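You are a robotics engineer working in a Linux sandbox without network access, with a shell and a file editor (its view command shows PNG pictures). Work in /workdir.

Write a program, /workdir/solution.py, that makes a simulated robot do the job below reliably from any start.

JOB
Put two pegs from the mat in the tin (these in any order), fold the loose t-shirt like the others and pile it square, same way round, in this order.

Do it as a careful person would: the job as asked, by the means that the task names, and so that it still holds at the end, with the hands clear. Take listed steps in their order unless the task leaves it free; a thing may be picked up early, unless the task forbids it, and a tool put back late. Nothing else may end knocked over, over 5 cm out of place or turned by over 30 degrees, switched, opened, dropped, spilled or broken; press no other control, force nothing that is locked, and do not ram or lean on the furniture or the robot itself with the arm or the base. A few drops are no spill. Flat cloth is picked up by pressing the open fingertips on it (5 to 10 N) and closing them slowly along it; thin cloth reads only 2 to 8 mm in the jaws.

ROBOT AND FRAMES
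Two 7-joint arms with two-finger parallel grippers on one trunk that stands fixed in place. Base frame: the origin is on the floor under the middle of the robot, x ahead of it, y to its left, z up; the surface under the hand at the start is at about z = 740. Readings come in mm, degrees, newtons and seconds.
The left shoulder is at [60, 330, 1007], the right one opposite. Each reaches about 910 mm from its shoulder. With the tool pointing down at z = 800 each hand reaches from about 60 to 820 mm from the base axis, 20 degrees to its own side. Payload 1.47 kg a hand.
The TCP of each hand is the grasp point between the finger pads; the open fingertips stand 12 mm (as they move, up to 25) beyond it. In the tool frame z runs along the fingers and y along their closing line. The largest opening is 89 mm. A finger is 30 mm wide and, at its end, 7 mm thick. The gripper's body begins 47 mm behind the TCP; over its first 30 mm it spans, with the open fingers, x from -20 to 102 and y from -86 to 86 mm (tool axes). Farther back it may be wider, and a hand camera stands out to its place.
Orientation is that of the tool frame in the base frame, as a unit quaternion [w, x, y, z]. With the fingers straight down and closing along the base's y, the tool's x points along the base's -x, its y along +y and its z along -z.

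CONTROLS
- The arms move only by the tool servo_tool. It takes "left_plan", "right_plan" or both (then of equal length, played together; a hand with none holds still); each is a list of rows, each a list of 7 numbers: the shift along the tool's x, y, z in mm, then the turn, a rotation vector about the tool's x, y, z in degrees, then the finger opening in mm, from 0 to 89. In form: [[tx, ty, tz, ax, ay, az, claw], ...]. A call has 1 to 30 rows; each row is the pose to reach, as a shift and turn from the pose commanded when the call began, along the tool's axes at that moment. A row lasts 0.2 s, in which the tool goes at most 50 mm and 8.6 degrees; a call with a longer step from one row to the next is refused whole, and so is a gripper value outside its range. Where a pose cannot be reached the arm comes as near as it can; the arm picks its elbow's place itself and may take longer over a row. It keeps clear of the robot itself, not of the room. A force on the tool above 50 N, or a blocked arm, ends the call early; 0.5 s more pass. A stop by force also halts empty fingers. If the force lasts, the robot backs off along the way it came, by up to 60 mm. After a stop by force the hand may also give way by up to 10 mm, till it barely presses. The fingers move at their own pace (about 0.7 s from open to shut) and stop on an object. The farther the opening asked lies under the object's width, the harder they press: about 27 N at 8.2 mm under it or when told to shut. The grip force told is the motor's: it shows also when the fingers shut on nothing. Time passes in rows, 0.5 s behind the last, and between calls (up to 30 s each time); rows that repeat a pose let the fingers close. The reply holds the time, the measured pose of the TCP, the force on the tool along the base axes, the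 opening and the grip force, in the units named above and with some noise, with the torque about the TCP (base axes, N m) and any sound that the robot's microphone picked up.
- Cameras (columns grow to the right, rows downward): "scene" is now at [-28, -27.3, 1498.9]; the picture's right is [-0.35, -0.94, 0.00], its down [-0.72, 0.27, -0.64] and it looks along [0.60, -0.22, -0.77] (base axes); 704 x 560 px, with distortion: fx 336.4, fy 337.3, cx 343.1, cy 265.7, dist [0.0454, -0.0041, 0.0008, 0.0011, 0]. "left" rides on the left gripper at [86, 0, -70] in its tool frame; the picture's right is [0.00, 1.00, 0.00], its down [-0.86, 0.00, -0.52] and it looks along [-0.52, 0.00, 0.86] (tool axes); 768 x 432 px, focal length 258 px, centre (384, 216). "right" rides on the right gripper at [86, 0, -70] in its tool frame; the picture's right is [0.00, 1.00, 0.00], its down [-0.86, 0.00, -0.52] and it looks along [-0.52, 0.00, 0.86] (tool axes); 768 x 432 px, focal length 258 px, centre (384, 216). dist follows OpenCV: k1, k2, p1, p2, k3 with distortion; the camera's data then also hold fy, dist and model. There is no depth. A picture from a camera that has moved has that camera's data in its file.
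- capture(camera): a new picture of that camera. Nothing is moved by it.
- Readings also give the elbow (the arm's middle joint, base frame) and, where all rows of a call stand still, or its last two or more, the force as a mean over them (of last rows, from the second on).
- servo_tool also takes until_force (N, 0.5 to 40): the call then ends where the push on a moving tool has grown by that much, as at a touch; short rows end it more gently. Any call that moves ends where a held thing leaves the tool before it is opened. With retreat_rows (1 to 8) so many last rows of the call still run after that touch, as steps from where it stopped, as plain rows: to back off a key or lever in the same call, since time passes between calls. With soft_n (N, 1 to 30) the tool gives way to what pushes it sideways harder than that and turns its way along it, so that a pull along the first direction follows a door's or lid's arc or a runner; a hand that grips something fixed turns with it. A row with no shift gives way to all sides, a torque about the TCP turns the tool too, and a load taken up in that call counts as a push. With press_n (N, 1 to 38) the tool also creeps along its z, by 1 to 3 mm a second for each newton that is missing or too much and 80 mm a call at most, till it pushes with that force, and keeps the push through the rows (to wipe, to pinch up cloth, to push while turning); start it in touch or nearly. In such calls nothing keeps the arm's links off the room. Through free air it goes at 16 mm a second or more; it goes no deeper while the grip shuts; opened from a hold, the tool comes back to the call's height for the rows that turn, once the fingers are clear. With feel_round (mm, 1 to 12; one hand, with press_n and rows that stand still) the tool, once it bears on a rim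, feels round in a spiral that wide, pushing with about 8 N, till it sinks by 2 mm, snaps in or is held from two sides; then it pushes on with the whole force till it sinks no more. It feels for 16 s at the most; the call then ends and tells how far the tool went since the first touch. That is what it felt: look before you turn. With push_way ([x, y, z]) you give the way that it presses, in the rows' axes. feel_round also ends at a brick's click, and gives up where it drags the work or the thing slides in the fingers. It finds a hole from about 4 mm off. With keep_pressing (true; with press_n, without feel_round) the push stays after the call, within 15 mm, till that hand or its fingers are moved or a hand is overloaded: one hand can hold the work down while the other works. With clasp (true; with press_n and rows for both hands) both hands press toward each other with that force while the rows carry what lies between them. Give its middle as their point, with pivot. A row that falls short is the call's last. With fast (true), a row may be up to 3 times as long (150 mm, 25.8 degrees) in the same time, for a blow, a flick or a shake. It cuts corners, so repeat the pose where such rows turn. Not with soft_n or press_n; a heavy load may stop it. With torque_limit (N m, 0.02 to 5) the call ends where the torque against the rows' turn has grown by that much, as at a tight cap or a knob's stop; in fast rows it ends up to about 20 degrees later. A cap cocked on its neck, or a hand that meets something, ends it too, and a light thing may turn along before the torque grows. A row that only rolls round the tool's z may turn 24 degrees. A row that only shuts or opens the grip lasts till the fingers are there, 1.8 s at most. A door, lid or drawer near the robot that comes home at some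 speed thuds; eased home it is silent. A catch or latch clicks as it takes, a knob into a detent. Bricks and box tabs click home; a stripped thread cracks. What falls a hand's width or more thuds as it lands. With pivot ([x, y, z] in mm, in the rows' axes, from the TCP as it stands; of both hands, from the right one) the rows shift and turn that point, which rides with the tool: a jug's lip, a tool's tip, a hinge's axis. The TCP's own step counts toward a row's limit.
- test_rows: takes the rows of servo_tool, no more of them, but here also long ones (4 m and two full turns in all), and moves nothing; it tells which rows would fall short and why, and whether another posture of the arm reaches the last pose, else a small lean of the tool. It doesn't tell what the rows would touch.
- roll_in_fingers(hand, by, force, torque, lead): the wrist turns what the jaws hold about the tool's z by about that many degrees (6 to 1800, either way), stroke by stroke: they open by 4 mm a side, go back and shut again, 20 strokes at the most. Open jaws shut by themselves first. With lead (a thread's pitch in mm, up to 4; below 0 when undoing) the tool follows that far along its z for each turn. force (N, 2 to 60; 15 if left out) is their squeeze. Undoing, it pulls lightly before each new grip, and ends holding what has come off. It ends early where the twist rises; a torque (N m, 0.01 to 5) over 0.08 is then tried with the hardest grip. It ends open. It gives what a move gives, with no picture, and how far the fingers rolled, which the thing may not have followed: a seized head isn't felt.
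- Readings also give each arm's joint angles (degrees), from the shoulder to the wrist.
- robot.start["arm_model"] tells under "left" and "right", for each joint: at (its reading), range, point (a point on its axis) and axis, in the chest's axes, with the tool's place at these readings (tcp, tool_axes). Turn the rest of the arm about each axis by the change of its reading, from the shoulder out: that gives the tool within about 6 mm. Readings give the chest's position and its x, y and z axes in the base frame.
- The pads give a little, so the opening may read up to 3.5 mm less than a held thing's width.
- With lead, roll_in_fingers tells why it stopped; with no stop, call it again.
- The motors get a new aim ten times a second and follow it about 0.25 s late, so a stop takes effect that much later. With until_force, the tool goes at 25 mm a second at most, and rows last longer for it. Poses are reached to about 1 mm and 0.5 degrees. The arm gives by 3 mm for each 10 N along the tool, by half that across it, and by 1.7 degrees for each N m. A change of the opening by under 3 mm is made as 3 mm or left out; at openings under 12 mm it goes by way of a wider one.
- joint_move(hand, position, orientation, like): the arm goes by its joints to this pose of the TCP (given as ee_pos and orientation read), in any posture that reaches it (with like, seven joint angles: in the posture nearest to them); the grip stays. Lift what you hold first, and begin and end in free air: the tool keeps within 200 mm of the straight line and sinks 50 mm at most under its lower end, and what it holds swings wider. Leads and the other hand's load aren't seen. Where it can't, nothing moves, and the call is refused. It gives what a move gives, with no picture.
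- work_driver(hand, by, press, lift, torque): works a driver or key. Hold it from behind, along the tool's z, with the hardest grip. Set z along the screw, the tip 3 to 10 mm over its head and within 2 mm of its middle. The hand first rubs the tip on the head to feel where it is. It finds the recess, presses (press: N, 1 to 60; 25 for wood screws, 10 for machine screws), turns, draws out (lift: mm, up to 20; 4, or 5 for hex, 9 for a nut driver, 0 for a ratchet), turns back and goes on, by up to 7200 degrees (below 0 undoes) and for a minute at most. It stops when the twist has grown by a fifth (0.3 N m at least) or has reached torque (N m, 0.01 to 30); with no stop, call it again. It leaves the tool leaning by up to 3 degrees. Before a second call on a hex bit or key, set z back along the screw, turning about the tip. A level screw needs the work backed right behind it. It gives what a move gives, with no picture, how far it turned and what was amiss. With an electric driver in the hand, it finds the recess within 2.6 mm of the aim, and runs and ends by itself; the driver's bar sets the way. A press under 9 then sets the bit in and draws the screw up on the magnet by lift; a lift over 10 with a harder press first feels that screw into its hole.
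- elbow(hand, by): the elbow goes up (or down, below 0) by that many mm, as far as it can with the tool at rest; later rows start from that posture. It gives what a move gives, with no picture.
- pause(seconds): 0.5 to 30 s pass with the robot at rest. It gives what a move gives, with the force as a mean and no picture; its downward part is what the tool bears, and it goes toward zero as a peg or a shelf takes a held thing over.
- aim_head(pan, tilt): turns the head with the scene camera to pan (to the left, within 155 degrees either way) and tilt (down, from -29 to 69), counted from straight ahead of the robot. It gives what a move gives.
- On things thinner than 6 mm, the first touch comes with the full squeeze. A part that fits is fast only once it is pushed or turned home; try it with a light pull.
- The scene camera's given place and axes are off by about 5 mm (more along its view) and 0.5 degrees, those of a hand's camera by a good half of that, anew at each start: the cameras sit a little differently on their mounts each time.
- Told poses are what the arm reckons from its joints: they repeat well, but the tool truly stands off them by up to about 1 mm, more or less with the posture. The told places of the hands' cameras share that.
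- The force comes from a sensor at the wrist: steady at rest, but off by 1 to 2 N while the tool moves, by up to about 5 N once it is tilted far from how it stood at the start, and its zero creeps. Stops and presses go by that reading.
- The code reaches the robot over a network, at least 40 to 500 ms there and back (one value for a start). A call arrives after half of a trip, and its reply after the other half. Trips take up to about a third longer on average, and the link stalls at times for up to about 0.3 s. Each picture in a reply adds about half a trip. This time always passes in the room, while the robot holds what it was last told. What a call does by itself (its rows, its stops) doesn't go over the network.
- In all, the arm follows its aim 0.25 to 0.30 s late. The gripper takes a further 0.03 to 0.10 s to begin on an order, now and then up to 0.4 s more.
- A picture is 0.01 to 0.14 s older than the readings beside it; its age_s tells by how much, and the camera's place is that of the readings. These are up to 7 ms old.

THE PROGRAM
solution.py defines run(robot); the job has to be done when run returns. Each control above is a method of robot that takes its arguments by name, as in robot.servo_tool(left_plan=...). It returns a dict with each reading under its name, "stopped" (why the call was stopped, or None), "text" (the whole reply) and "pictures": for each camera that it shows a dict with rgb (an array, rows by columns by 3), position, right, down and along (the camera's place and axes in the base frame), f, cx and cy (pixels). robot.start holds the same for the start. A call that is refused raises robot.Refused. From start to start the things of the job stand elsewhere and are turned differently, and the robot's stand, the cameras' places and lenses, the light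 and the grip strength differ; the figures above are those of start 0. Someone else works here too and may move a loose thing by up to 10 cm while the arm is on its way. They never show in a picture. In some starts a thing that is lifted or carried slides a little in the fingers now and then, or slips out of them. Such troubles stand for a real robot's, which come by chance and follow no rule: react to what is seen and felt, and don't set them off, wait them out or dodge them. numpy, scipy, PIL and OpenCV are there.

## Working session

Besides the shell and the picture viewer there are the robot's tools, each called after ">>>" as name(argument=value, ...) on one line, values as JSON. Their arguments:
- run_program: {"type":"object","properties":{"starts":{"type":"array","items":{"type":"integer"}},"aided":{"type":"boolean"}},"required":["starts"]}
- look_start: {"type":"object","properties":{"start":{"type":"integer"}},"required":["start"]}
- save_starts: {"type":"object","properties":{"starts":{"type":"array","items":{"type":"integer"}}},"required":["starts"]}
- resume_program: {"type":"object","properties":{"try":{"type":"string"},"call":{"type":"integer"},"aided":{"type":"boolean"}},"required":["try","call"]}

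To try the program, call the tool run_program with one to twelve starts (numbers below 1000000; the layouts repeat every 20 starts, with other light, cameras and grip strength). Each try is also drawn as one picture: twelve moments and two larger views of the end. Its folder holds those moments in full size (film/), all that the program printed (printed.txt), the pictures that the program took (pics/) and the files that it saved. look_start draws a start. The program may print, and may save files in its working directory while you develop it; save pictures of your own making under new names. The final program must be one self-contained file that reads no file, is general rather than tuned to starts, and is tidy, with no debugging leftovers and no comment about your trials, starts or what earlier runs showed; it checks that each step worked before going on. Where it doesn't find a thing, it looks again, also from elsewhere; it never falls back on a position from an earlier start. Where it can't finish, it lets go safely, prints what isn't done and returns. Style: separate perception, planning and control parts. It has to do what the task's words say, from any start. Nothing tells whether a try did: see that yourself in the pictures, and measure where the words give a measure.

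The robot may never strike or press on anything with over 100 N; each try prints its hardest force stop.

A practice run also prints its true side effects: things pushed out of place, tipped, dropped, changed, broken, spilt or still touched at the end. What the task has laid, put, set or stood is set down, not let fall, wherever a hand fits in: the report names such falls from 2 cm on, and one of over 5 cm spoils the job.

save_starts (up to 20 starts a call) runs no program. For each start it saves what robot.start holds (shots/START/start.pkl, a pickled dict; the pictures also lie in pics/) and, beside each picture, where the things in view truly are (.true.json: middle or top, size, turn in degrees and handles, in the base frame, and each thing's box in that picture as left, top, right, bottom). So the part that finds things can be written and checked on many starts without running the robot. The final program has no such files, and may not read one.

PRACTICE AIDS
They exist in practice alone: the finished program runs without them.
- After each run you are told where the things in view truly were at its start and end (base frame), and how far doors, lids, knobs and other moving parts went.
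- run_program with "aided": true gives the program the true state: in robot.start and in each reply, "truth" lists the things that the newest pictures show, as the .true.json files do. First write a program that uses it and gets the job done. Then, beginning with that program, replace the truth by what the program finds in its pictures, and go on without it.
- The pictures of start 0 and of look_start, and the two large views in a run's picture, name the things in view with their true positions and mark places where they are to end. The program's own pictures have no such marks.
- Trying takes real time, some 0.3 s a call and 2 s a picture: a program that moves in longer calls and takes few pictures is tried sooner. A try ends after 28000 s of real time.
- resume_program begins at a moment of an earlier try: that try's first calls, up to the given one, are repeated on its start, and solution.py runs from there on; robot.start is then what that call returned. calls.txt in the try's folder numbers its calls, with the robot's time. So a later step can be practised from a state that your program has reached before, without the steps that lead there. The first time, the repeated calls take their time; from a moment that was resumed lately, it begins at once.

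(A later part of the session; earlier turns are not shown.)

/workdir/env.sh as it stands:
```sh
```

View /workdir/pics/t.jpg

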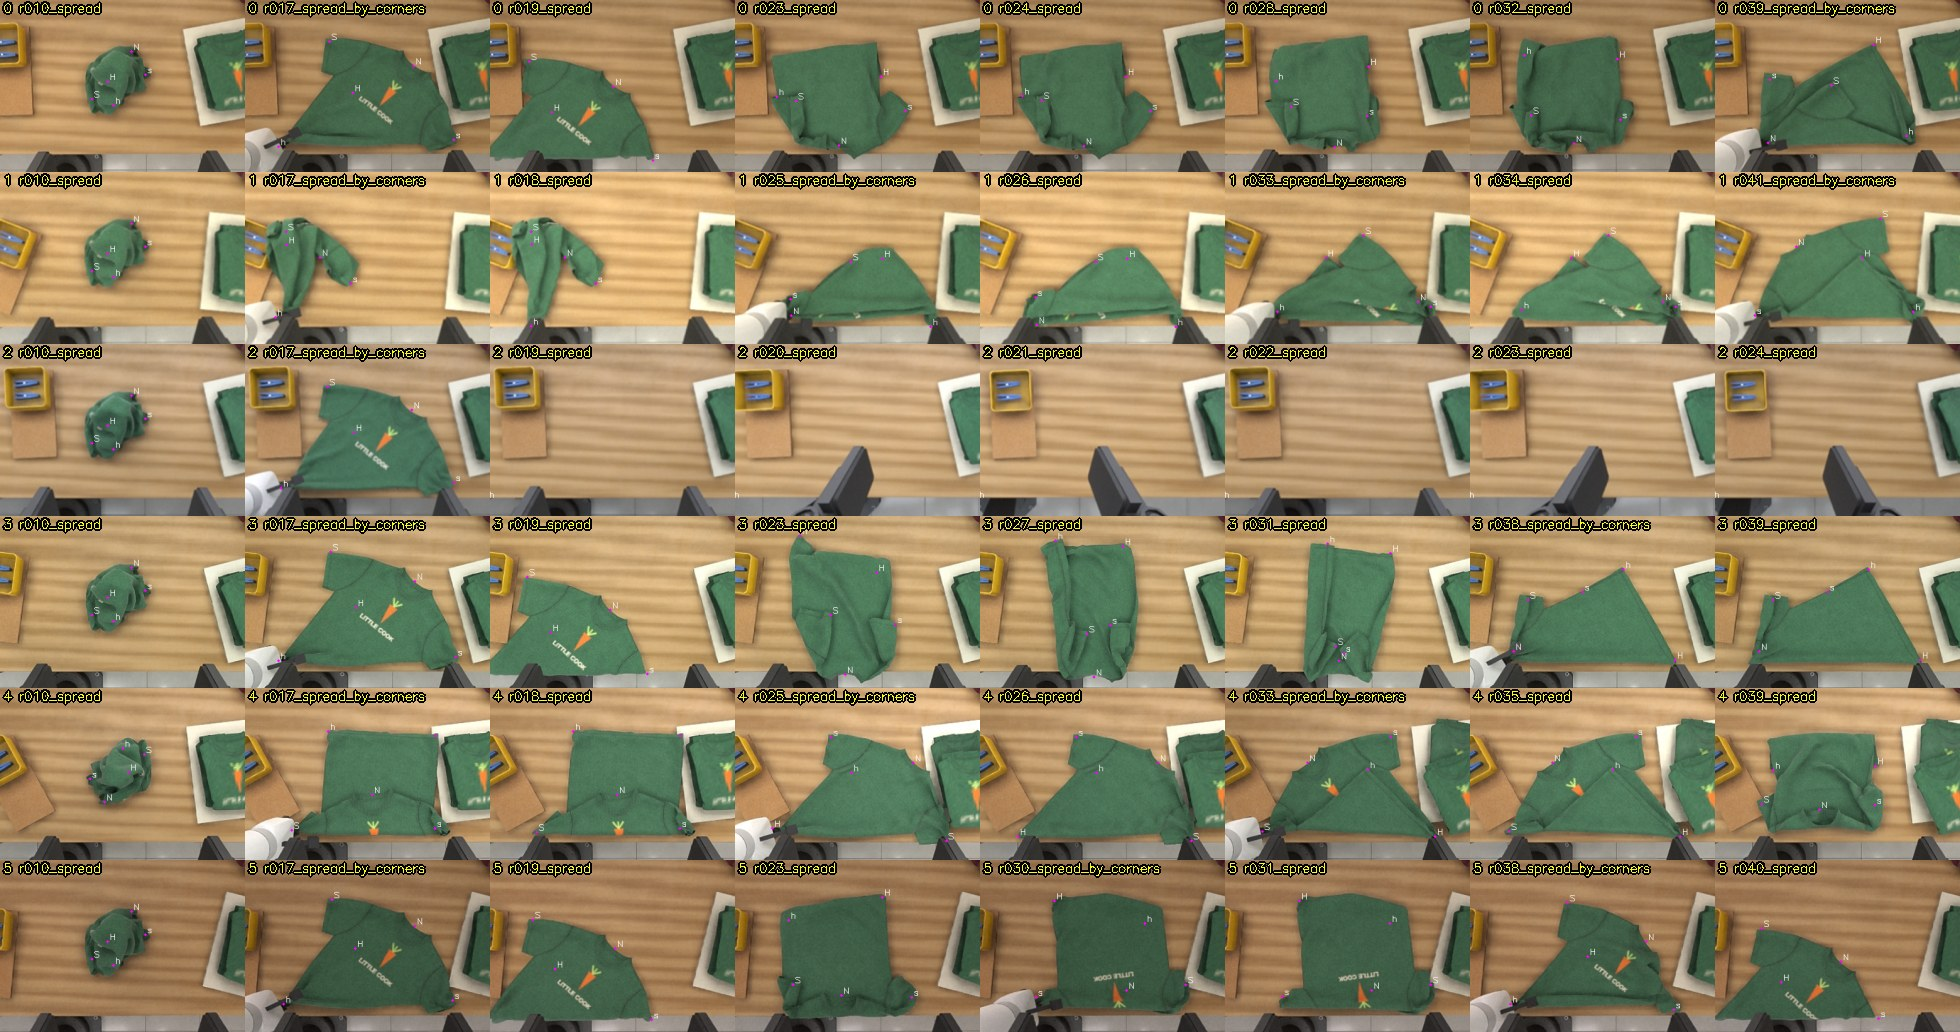

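```bash
cd /workdir; . ./env.sh; ls; wc -l parts/*
```

```text
dev
env.sh
parts
pics
runs
shots
solution.py
stamps
start0
tmp
   78 parts/1_geometry.py
  256 parts/2_perception.py
  133 parts/3_planning.py
  139 parts/4_control.py
  325 parts/5_job.py
  931 total
```

```bash
cd /workdir; cat parts/1_geometry.py parts/2_perception.py
```

```text
"""Puts two pegs in the tin, then spreads, folds and piles the loose t-shirt.

Lengths are in mm, angles in degrees, places in the robot's base frame.
"""
import math
from collections import namedtuple

import cv2
import numpy as np
from scipy import ndimage
from scipy.spatial.transform import Rotation

HANDS = ("left", "right")
SIDE = {"left": 1.0, "right": -1.0}
SHOULDER = {"left": np.array([60.0, 330.0, 1007.0]), "right": np.array([60.0, -330.0, 1007.0])}
TABLE_Z = 740.0
TABLE_NEAR = 280.0
TIN_RIM = 48.0
PEG_TOP = 22.0

# Half of a flat t-shirt as (u, v): u runs across it, v from the top of the collar to the hem.
SHIRT_HALF = np.array([(0, 18), (20, 16), (40, 10), (57, 0), (148, 45), (263, 125), (213, 212), (172, 200),
                       (171, 460), (0, 460)], float)
SHIRT_LENGTH = 460.0
BODY_HALF = 171.0
PRINT_V = 135.0


class Mishap(Exception):
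    """A step did not go as planned, so the scene has to be looked at again."""


# ------------------------------------------------------------------ geometry

def unit(v):
    v = np.asarray(v, float)
    return v / max(np.linalg.norm(v), 1e-9)


def length(v):
    return float(np.linalg.norm(v))


def way(angle):
    return np.array([math.cos(math.radians(angle)), math.sin(math.radians(angle))])


def heading(v):
    return math.degrees(math.atan2(v[1], v[0]))


def wrap(angle, period=360.0):
    return (angle + period / 2) % period - period / 2


def across(v):
    return np.array([-v[1], v[0]])


def at(xy, z):
    return np.array([xy[0], xy[1], z], float)


class Frame:
    """A place and a heading on the table: v runs along the heading, u to its left."""

    def __init__(self, origin, angle):
        self.origin, self.angle = np.asarray(origin, float), float(angle)
        self.v = way(angle)
        self.u = across(self.v)

    def world(self, uv):
        return self.origin + np.asarray(uv, float) @ np.array([self.u, self.v])

    def local(self, xy):
        return (np.asarray(xy, float) - self.origin) @ np.array([self.u, self.v]).T


# ---------------------------------------------------------------- perception

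GRID_X, GRID_Y, CELL = 1000.0, 300.0, 2.0
GRID_SHAPE = (430, 700)

Box = namedtuple("Box", "frame width depth")
Pile = namedtuple("Pile", "frame width depth top")


def to_world(cells):
    cells = np.asarray(cells, float)
    return np.stack([GRID_X - cells[..., 1] * CELL, GRID_Y - cells[..., 0] * CELL], -1)


def to_cells(points):
    points = np.asarray(points, float)
    return np.stack([(GRID_Y - points[..., 1]) / CELL, (GRID_X - points[..., 0]) / CELL], -1)


GRID = to_world(np.stack(np.meshgrid(np.arange(GRID_SHAPE[1]), np.arange(GRID_SHAPE[0])), -1))


def project(picture, points):
    """Pixels at which a hand camera shows these points."""
    d = np.asarray(points, float) - picture["position"]
    depth = np.maximum(d @ np.asarray(picture["along"]), 1e-3)
    x, y = d @ np.asarray(picture["right"]) / depth, d @ np.asarray(picture["down"]) / depth
    if "dist" in picture:
        k1, k2, p1, p2, k3 = picture["dist"]
        r2 = np.minimum(x * x + y * y, 4.0)
        k = 1 + k1 * r2 + k2 * r2 ** 2 + k3 * r2 ** 3
        x, y = x * k + 2 * p1 * x * y + p2 * (r2 + 2 * x * x), y * k + p1 * (r2 + 2 * y * y) + 2 * p2 * x * y
    return np.stack([x * picture["f"] + picture["cx"], y * picture.get("fy", picture["f"]) + picture["cy"]], -1)


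class View:
    """A picture as seen from straight above, true to scale at the height z."""

    def __init__(self, picture, z):
        self.z, self.eye = z, np.asarray(picture["position"], float)
        pixels = project(picture, np.dstack([GRID, np.full(GRID_SHAPE, z)])).clip(-1e4, 1e4).astype(np.float32)
        self.rgb = cv2.remap(np.ascontiguousarray(picture["rgb"]), pixels, None, cv2.INTER_LINEAR)
        self.r, self.g, self.b = np.moveaxis(cv2.GaussianBlur(self.rgb, (0, 0), 0.7).astype(np.float32), -1, 0)

    def green(self):
        core = (self.g > 1.16 * self.r + 2) & (self.g > 1.02 * self.b)
        return grown(core, 4) & (self.g > self.r)

    def blue(self):
        return (self.b > 1.2 * self.r + 8) & (self.b > 1.1 * self.g)

    def yellow(self):
        return (self.b < 0.47 * self.g) & (self.g > 0.62 * self.r) & (self.r > self.g) & (self.r > 70)

    def orange(self):
        return (self.r > 1.55 * self.g) & (self.r > 2 * self.b) & (self.r > 70)

    def pale(self):
        return (self.b > 0.76 * self.r) & (self.r > 0.9 * self.g) & (self.r > 100)

    def shown_at(self, points):
        """Where points at other heights appear in this view."""
        d = np.asarray(points, float) - self.eye
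        return self.eye[:2] + d[..., :2] * (self.z - self.eye[2]) / d[..., 2:]


def disc(radius):
    size = 2 * int(round(radius / CELL)) + 1
    return cv2.getStructuringElement(cv2.MORPH_ELLIPSE, (size, size))


def grown(mask, radius):
    return cv2.dilate(mask.astype(np.uint8), disc(radius)) > 0


def shrunk(mask, radius):
    return cv2.erode(mask.astype(np.uint8), disc(radius)) > 0


def blobs(mask, least_area):
    """The connected parts of a mask, largest first."""
    labels, _ = ndimage.label(mask)
    areas = np.bincount(labels.ravel())[1:] * CELL ** 2
    return [labels == i + 1 for i in np.argsort(-areas) if areas[i] >= least_area]


def hull_mask(points):
    mask = np.zeros(GRID_SHAPE, np.uint8)
    cv2.fillConvexPoly(mask, cv2.convexHull(np.round(to_cells(points)).astype(np.int32)), 1)
    return mask > 0


def outline(mask):
    contours, _ = cv2.findContours(mask.astype(np.uint8), cv2.RETR_EXTERNAL, cv2.CHAIN_APPROX_NONE)
    return to_world(max(contours, key=len)[:, 0])


def sample(image, points):
    cells = to_cells(points)
    return ndimage.map_coordinates(image, [cells[..., 1], cells[..., 0]], order=1, mode="nearest")


def signed_distance(mask):
    """Distance to the mask's edge, below zero inside it."""
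    inside, outside = (cv2.distanceTransform(m.astype(np.uint8), cv2.DIST_L2, 5) for m in (mask, ~mask))
    return np.where(mask, 0.5 - inside, outside - 0.5) * CELL


def bounding_box(points, near_angle=None):
    """Smallest rectangle round the points, headed along its long side or nearest to a given angle."""
    centre, (depth, width), angle = cv2.minAreaRect(np.asarray(points, np.float32))
    turns = int(width > depth) if near_angle is None else round((near_angle - angle) / 90.0)
    if turns % 2:
        depth, width = width, depth
    return Box(Frame(centre, wrap(angle + 90.0 * turns)), width + CELL, depth + CELL)


def box_corners(box, margin=0.0):
    half = np.array([box.width / 2 + margin, box.depth / 2 + margin])
    return box.frame.world(half * [(-1, -1), (1, -1), (1, 1), (-1, 1)])


def find_tin(picture):
    view = View(picture, TABLE_Z + TIN_RIM)
    for blob in blobs(grown(shrunk(view.yellow(), 2), 2), 3500):
        box = bounding_box(GRID[blob], 0.0)
        if 100 < box.width < 150 and 100 < box.depth < 150:
            return box
    return None


def find_pegs(picture):
    view = View(picture, TABLE_Z + PEG_TOP)
    blue = view.blue()
    boxes = [bounding_box(GRID[blob & blue]) for blob in blobs(grown(blue, 4), 700)]
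    return [box for box in boxes if 45 < box.depth < 100 and box.width < 45]


def cloth_blobs(view, pile=None):
    """Outlines of green cloth with their prints filled in, leaving out the pile if it is given."""
    mask = view.green()
    if pile is not None:
        corners = box_corners(pile, 8.0)
        mask &= ~hull_mask(view.shown_at([at(c, z) for c in corners for z in (TABLE_Z + 8, pile.top)]))
    return [ndimage.binary_fill_holes(blob) for blob in blobs(grown(shrunk(mask, 2), 2), 2500)]


def find_motif(view, mask):
    """Middle of the orange motif on the shirt's chest."""
    found = blobs(view.orange() & grown(mask, 2), 300)
    return GRID[found[0]].mean(0) if found else None


def find_folded(picture, z):
    """The folded shirt that lies on the pale board: its box, headed to the collar, and its motif."""
    view = View(picture, z)
    for mask in cloth_blobs(view):
        motif = find_motif(view, mask)
        lettering = view.pale() & shrunk(mask, 4)
        on_board = view.pale()[grown(mask, 16) & ~grown(mask, 8)].mean() > 0.3
        if on_board and motif is not None and lettering.any():
            return bounding_box(GRID[mask], heading(motif - np.median(GRID[lettering], 0))), at(motif, z)
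    return None


def crossing(eyes, points):
    """The point nearest to the lines of sight from the eyes through the points."""
    normals = [np.eye(3) - np.outer(unit(p - e), unit(p - e)) for e, p in zip(eyes, points)]
    return np.linalg.solve(sum(normals), sum(n @ e for n, e in zip(normals, eyes)))


def tip_at(mask, point, radius=40.0):
    """A point of the outline with the direction that leads into the cloth."""
    cloth = GRID[mask]
    return point, unit(cloth[np.linalg.norm(cloth - point, axis=1) < radius].mean(0) - point)


def sharp_tips(mask):
    """Corners that stick out of the cloth's outline, sharpest first."""
    edge = outline(mask)
    fill = sum(sample(cv2.filter2D(mask.astype(np.float32), -1, disc(r) / disc(r).sum()), edge) for r in (20, 40))
    tips = []
    for point in edge[np.argsort(fill)]:
        if all(length(point - tip) > 50 for tip in tips):
            tips.append(point)
            if len(tips) == 6:
                break
    return [tip_at(mask, tip) for tip in tips]


def farthest_tip(mask, origin):
    edge = outline(mask)
    return tip_at(mask, edge[np.argmax(np.linalg.norm(edge - origin, axis=1))])


def both_halves(points):
    points = np.asarray(points, float)
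    return np.vstack([points * [-1, 1], points])


def shoulder_v(u):
    return np.interp(np.abs(u), *SHIRT_HALF[:6].T)


YOKE_EDGE = both_halves([(u, shoulder_v(u)) for u in (5, 15, 25, 35, 45, 56, 62, 75, 90, 105, 120, 135, 150)])
YOKE_INSIDE = both_halves([(30, 60), (100, 70), (30, 130), (110, 130)])
BODY_EDGE = np.vstack([YOKE_EDGE[np.abs(YOKE_EDGE[:, 0]) < 100],
                       both_halves([(BODY_HALF, v) for v in range(250, 450, 20)]),
                       both_halves([(u, SHIRT_LENGTH) for u in range(10, 160, 15)])])
BODY_INSIDE = both_halves([(60, v) for v in (80, 180, 280, 380)])


def misfit(distance, edge, inside, poses):
    """Mean gap between the pattern and the cloth's outline for poses given as rows of x, y and angle."""
    turn = np.radians(poses[:, 2:])

    def gaps(uv):
        x = poses[:, :1] + uv[:, 1] * np.cos(turn) - uv[:, 0] * np.sin(turn)
        y = poses[:, 1:2] + uv[:, 1] * np.sin(turn) + uv[:, 0] * np.cos(turn)
        return sample(distance, np.stack([x, y], -1))

    return np.minimum(np.abs(gaps(edge)), 12).mean(1) + np.clip(gaps(inside), 0, 20).mean(1)


def fit_pattern(distance, edge, inside, guesses, reach=4.0):
    """The best frame for the pattern near one of the guesses, and its misfit."""
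    steps = np.stack(np.meshgrid(*[np.arange(-2, 3)] * 3), -1).reshape(-1, 3) * [1, 1, 0.3]
    fits = []
    for pose in guesses[np.argsort(misfit(distance, edge, inside, guesses))[:8]]:
        for size in (reach, reach, reach / 2, reach / 4, reach / 8):
            poses = pose + steps * size
            errors = misfit(distance, edge, inside, poses)
            pose = poses[np.argmin(errors)]
        fits.append((errors.min(), tuple(pose)))
    error, pose = min(fits)
    return Frame(pose[:2], pose[2]), error


def find_yoke(mask):
    """The shirt's frame as told by the collar and shoulders in its outline, and the misfit."""
    edge = outline(mask)[::2]
    span = edge[None] - edge[:, None]
    first, second = np.nonzero(np.abs(np.linalg.norm(span, axis=2) - 2 * SHIRT_HALF[3, 0]) < 2.5)
    if not len(first):
        return None, math.inf
    angles = np.degrees(np.arctan2(span[first, second, 1], span[first, second, 0])) - 90
    guesses = np.c_[(edge[first] + edge[second]) / 2, angles]
    return fit_pattern(signed_distance(mask), YOKE_EDGE, YOKE_INSIDE, guesses)


def find_body(mask, guess, reach):
    """The frame of a shirt that lies flat within `reach` of the guess, and the misfit."""
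    shifts = np.stack(np.meshgrid(*[np.linspace(-1, 1, 9)] * 3), -1).reshape(-1, 3) * [reach, reach, reach / 5]
    return fit_pattern(signed_distance(mask), BODY_EDGE, BODY_INSIDE, np.r_[guess.origin, guess.angle] + shifts, reach / 12)
```

```bash
cd /workdir; cat parts/3_planning.py parts/4_control.py
```

```text
# ------------------------------------------------------------------ planning

TOOL_DOWN = np.diag([1.0, -1.0, -1.0])
WRIST_NEAREST, WRIST_REACH = 180.0, 622.0
FOLD_HALF = 104.0
SHOULDER_U = 105.0
COLLAR_U = 88.0

Grip = namedtuple("Grip", "spot inward opening")


def lean_matrix(lean):
    return Rotation.from_rotvec([lean[1], -lean[0], 0.0], degrees=True).as_matrix()


def finger_axis(lean):
    return lean_matrix(lean) @ [0.0, 0.0, -1.0]


def tool_matrix(yaw, lean):
    """The tool's axes when it is turned by `yaw` and its fingers then lean along the vector `lean`."""
    return lean_matrix(lean) @ Rotation.from_euler("z", yaw, degrees=True).as_matrix() @ TOOL_DOWN


def tip_length(opening):
    """How far the fingertips stand beyond the TCP."""
    return 25.0 - 13.0 * ((opening + 10.0) ** 2 - 100.0) / 9701.0


def wrist_distance(hand, point, lean):
    along = finger_axis(lean)
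    d = point - 247.0 * along - SHOULDER[hand]
    axial = d @ along
    return math.hypot(length(d - axial * along) - 76.0, axial)


def reach_lean(hand, point):
    """The least lean, outward or inward, with which the hand gets to the point."""
    out = unit((point - SHOULDER[hand])[:2])
    if wrist_distance(hand, point, (0, 0)) < WRIST_NEAREST:
        out = -out
    leans = [angle * out for angle in range(0, 91, 3)]
    for lean in leans:
        if WRIST_NEAREST <= wrist_distance(hand, point, lean) <= WRIST_REACH:
            return lean
    return min(leans, key=lambda lean: wrist_distance(hand, point, lean))


def natural_yaw(hand, point):
    return heading(np.asarray(point[:2]) - SHOULDER[hand][:2])


def jaw_yaw(hand, point, closing, prefer=None):
    """A yaw within the wrist's range at which the jaws close along the heading `closing`."""
    middle = natural_yaw(hand, point)
    first = middle + wrap(closing + 90.0 - middle, 180.0)
    options = [yaw for yaw in (first - 180, first, first + 180) if abs(yaw - middle) < 135]
    return min(options, key=lambda yaw: abs(yaw - (middle if prefer is None else prefer)))


def pinch_posture(hand, grip):
    """Closing direction and lean that put both fingertips on the table at the grip; None if out of reach."""
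    point = at(grip.spot, TABLE_Z + 25)
    options = []
    for turn in range(-90, 90, 10):
        inward = way(heading(grip.inward) + turn)
        side = across(inward) * math.copysign(1, across(inward) @ (point - SHOULDER[hand])[:2])
        for angle in range(0, 43, 3):
            if wrist_distance(hand, point, angle * side) <= WRIST_REACH:
                options.append((angle + 0.5 * abs(turn), turn, inward, angle * side))
                break
    return min(options, key=lambda option: option[:2])[2:] if options else None


def tip_grip(tip, inset, opening):
    """A grip that gathers a corner of the cloth from its sides."""
    point, inward = tip
    return Grip(point + inset * inward, across(inward), opening)


def edge_grip(mask, point, inward, opening, margin=3.0):
    """A grip just inside the cloth's edge where the line through the point crosses it."""
    line = point + np.arange(-40.0, 60.0)[:, None] * inward
    edge = line[np.argmax(sample(mask.astype(np.float32), line) > 0.5)]
    return Grip(edge + (opening / 2 + margin) * inward, inward, opening)


def shoulder_grips(mask, frame, u, opening=30.0, slant=20.0):
    """A grip on each shoulder; the left hand gets the one that is more to the left."""
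    u += opening * math.sin(math.radians(slant))
    grips = [edge_grip(mask, frame.world((s * u, shoulder_v(u))), way(frame.angle - s * slant), opening) for s in (1, -1)]
    return dict(zip(HANDS, sorted(grips, key=lambda grip: -grip.spot[1])))


def tow_for_reach(mask, grip, holder, tin):
    """The shift by which the left hand, holding at `holder`, best brings the grip within its easy reach."""
    cloth = GRID[mask][::7]
    pull = heading(holder - cloth.mean(0))
    options = []
    for shift in [distance * way(pull + turn) for distance in range(0, 261, 20) for turn in (0, 8, 16)]:
        lean = length(reach_lean("left", at(grip.spot + shift, TABLE_Z + 25)))
        on_tin = tin is not None and (np.abs(tin.frame.local(cloth + shift)).max(1) < tin.width / 2 + 5).any()
        overhang = np.mean(cloth[:, 0] + shift[0] < TABLE_NEAR)
        options.append((max(lean, 15) + 0.02 * length(shift) + 30 * on_tin + 100 * overhang, tuple(shift)))
    return np.array(min(options)[1])


def lay_line(tin, pile):
    """The y along which the spread shirt keeps clear of both the tin and the pile."""
    from_tin = box_corners(tin)[:, 1].min() - 235 if tin is not None else math.inf
    from_pile = box_corners(pile)[:, 1].max() + 270
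    return float(np.clip(min(from_tin, (from_tin + from_pile) / 2), -400, -320))


def next_flap(mask, frame):
    """The next sleeve or hem corner to fold in, as a grip and its distance from the fold line."""
    u, v = frame.local(GRID[mask]).T
    for side in (1, -1):
        for part in (v < 270, v >= 270):
            out = part & (side * u > FOLD_HALF + 18)
            if out.sum() * CELL ** 2 < 250:
                continue
            if part[np.argmax(v)]:
                level = np.percentile(v[out], 99) - 24
            else:
                level = np.median(v[out & (side * u > (side * u[out]).max() - 35)])
            edge = (side * u[out & (np.abs(v - level) < 8)]).max(initial=0)
            if edge > FOLD_HALF + 42:
                grip = Grip(frame.world((side * (edge - 15), level)), -side * frame.u, 26.0)
                return grip, edge - 28 - FOLD_HALF
    return None


# ------------------------------------------------------------------- control

class Arms:
    """Moves the hands through poses given as place, yaw, lean and opening."""

    def __init__(self, robot):
        self.robot = robot
        self.reply = robot.start
        self.claw = {hand: self.gap(hand) for hand in HANDS}

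    def position(self, hand):
        return np.array(self.reply[hand + "_ee_pos"], float)

    def matrix(self, hand):
        w, x, y, z = self.reply[hand + "_orientation"]
        return Rotation.from_quat([x, y, z, w]).as_matrix()

    def fingertips(self, hand):
        return self.position(hand) + self.matrix(hand)[:, 2] * tip_length(self.gap(hand))

    def gap(self, hand):
        return self.reply[hand + "_finger_gap"]

    def holds(self, hand):
        return self.claw[hand] == 0 and self.gap(hand) > 1.0

    def state(self, hand):
        """x, y, z, yaw, lean along x, lean along y and opening."""
        m = self.matrix(hand)
        lean = unit(m[:2, 2]) * math.degrees(math.acos(np.clip(-m[2, 2], -1, 1)))
        yaw = heading((lean_matrix(lean).T @ m)[:, 0])
        rough = natural_yaw(hand, self.position(hand)) + SIDE[hand] * self.reply[hand + "_joint angles"][6]
        return np.r_[self.position(hand), rough + wrap(yaw - rough), lean, self.claw[hand]]

    def yaw(self, hand):
        return self.state(hand)[3]

    def picture(self, camera):
        return self.robot.capture(camera=camera)["pictures"][camera]

    def move(self, *legs, **options):
        """Goes through legs, each a dict of the hands' goals and maybe its least number of "rows"."""
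        hands = [hand for hand in HANDS if any(hand in leg for leg in legs)]
        scale = 3.0 if options.get("fast") else 1.0
        now = {hand: self.state(hand) for hand in hands}
        path = []
        for leg in legs:
            goal = {hand: self._goal(hand, now[hand], **leg.get(hand, {})) for hand in hands}
            count = leg.get("rows", 1)
            for change in (goal[hand] - now[hand] for hand in hands):
                turn = abs(change[3]) + length(change[4:6])
                count = max(count, math.ceil(length(change[:3]) / (49.0 * scale)), math.ceil(turn / (8.4 * scale)))
            path += [{hand: now[hand] + (goal[hand] - now[hand]) * (i + 1) / count for hand in hands} for i in range(count)]
            now = goal
        for first in range(0, len(path), 28):
            part = path[first:first + 28]
            plans = {hand + "_plan": self._rows(hand, [states[hand] for states in part]) for hand in hands}
            self.reply = self.robot.servo_tool(**plans, **options)
            self.claw.update({hand: part[-1][hand][6] for hand in hands})
            stopped = self.reply["stopped"]
            if stopped and "until_force" in options and "left the tool" not in stopped:
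                return
            if stopped or "out of reach" in self.reply["text"]:
                raise Mishap(stopped or "a pose was out of reach")

    @staticmethod
    def _goal(hand, state, tcp=None, tips=None, yaw=None, lean=None, claw=None):
        """A place is that of the TCP or of the fingertips; with no lean given the hand leans as little as it can."""
        goal = state.copy()
        if yaw is not None:
            goal[3] = yaw
        if claw is not None:
            goal[6] = claw
        if lean is not None:
            goal[4:6] = lean
        if tcp is not None:
            goal[:3] = tcp
            if lean is None:
                goal[4:6] = reach_lean(hand, goal[:3])
        if tips is not None:
            for _ in range(2):
                goal[:3] = tips - finger_axis(goal[4:6]) * tip_length(goal[6])
                if lean is None:
                    goal[4:6] = reach_lean(hand, goal[:3])
            goal[:3] = tips - finger_axis(goal[4:6]) * tip_length(goal[6])
        return goal

    def _rows(self, hand, states):
        origin, axes = self.position(hand), self.matrix(hand)
        rows = []
        for s in states:
            turn = Rotation.from_matrix(axes.T @ tool_matrix(s[3], s[4:6])).as_rotvec(degrees=True)
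            rows.append([float(v) for v in (*(axes.T @ (s[:3] - origin)), *turn, np.clip(s[6], 0, 89))])
        return rows

    def swing_to(self, hand, tcp, yaw, lean):
        """Goes by the joints into the posture with the elbow up and the wrist in mid range."""
        out = natural_yaw(hand, tcp)
        like = [-SIDE[hand] * out, 0, 0, 100, 0, 70, SIDE[hand] * (yaw - out)]
        x, y, z, w = Rotation.from_matrix(tool_matrix(yaw, lean)).as_quat()
        self.reply = self.robot.joint_move(hand=hand, position=[float(v) for v in tcp],
                                           orientation=[float(v) for v in (w, x, y, z)], like=[float(v) for v in like])

    def shifted(self, hand, shift, **goal):
        """The goal that shifts a hand and keeps its lean."""
        return dict(tcp=self.position(hand) + shift, lean=self.state(hand)[4:6], **goal)

    def pinch(self, grips, surface=TABLE_Z, prefer=None, anchored=True):
        """Presses the open fingertips on the cloth and closes them; if anchored, the inner finger stays put."""
        over, down, slide = {}, {}, {}
        for hand, grip in grips.items():
            posture = pinch_posture(hand, grip)
            if posture is None:
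                raise Mishap("the cloth is out of the %s hand's reach" % hand)
            inward, lean = posture
            tilt = math.radians(length(lean))
            tips = at(grip.spot + unit(lean) * min(8.0, length(lean)), surface + 8 + 15 * math.sin(tilt))
            yaw = jaw_yaw(hand, tips, heading(inward), (prefer or {}).get(hand))
            over[hand] = dict(tips=tips + [0, 0, 70], yaw=yaw, lean=lean, claw=grip.opening)
            down[hand] = dict(tips=tips, lean=lean)
            slide[hand] = at(inward, 0) * (grip.opening / 2 if anchored else 1.5)
        self.move(over, {"rows": 1}, fast=True)
        self.move(down, {"rows": 1})
        for hand, grip in grips.items():
            closing = [{hand: self.shifted(hand, slide[hand] * share, claw=claw)}
                       for share, claw in ((0.25, grip.opening * 0.75), (0.5, max(grip.opening * 0.5, 12)), (1.0, 0))]
            closing[-1]["rows"] = 1
            downward = [float(v) for v in self.matrix(hand).T @ [0, 0, -1.0]]
            self.move({"rows": 3}, *closing, {"rows": 1}, press_n=7, push_way=downward)
            if not self.holds(hand):
                raise Mishap("the %s hand caught no cloth" % hand)

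    def let_go(self, hands, opening=28.0):
        """Opens the fingers and draws them back and up."""
        self.move({hand: dict(claw=opening) for hand in hands},
                  {hand: self.shifted(hand, -30 * self.matrix(hand)[:, 2]) for hand in hands},
                  {hand: self.shifted(hand, -50 * self.matrix(hand)[:, 2] + [0, 0, 25]) for hand in hands})
```

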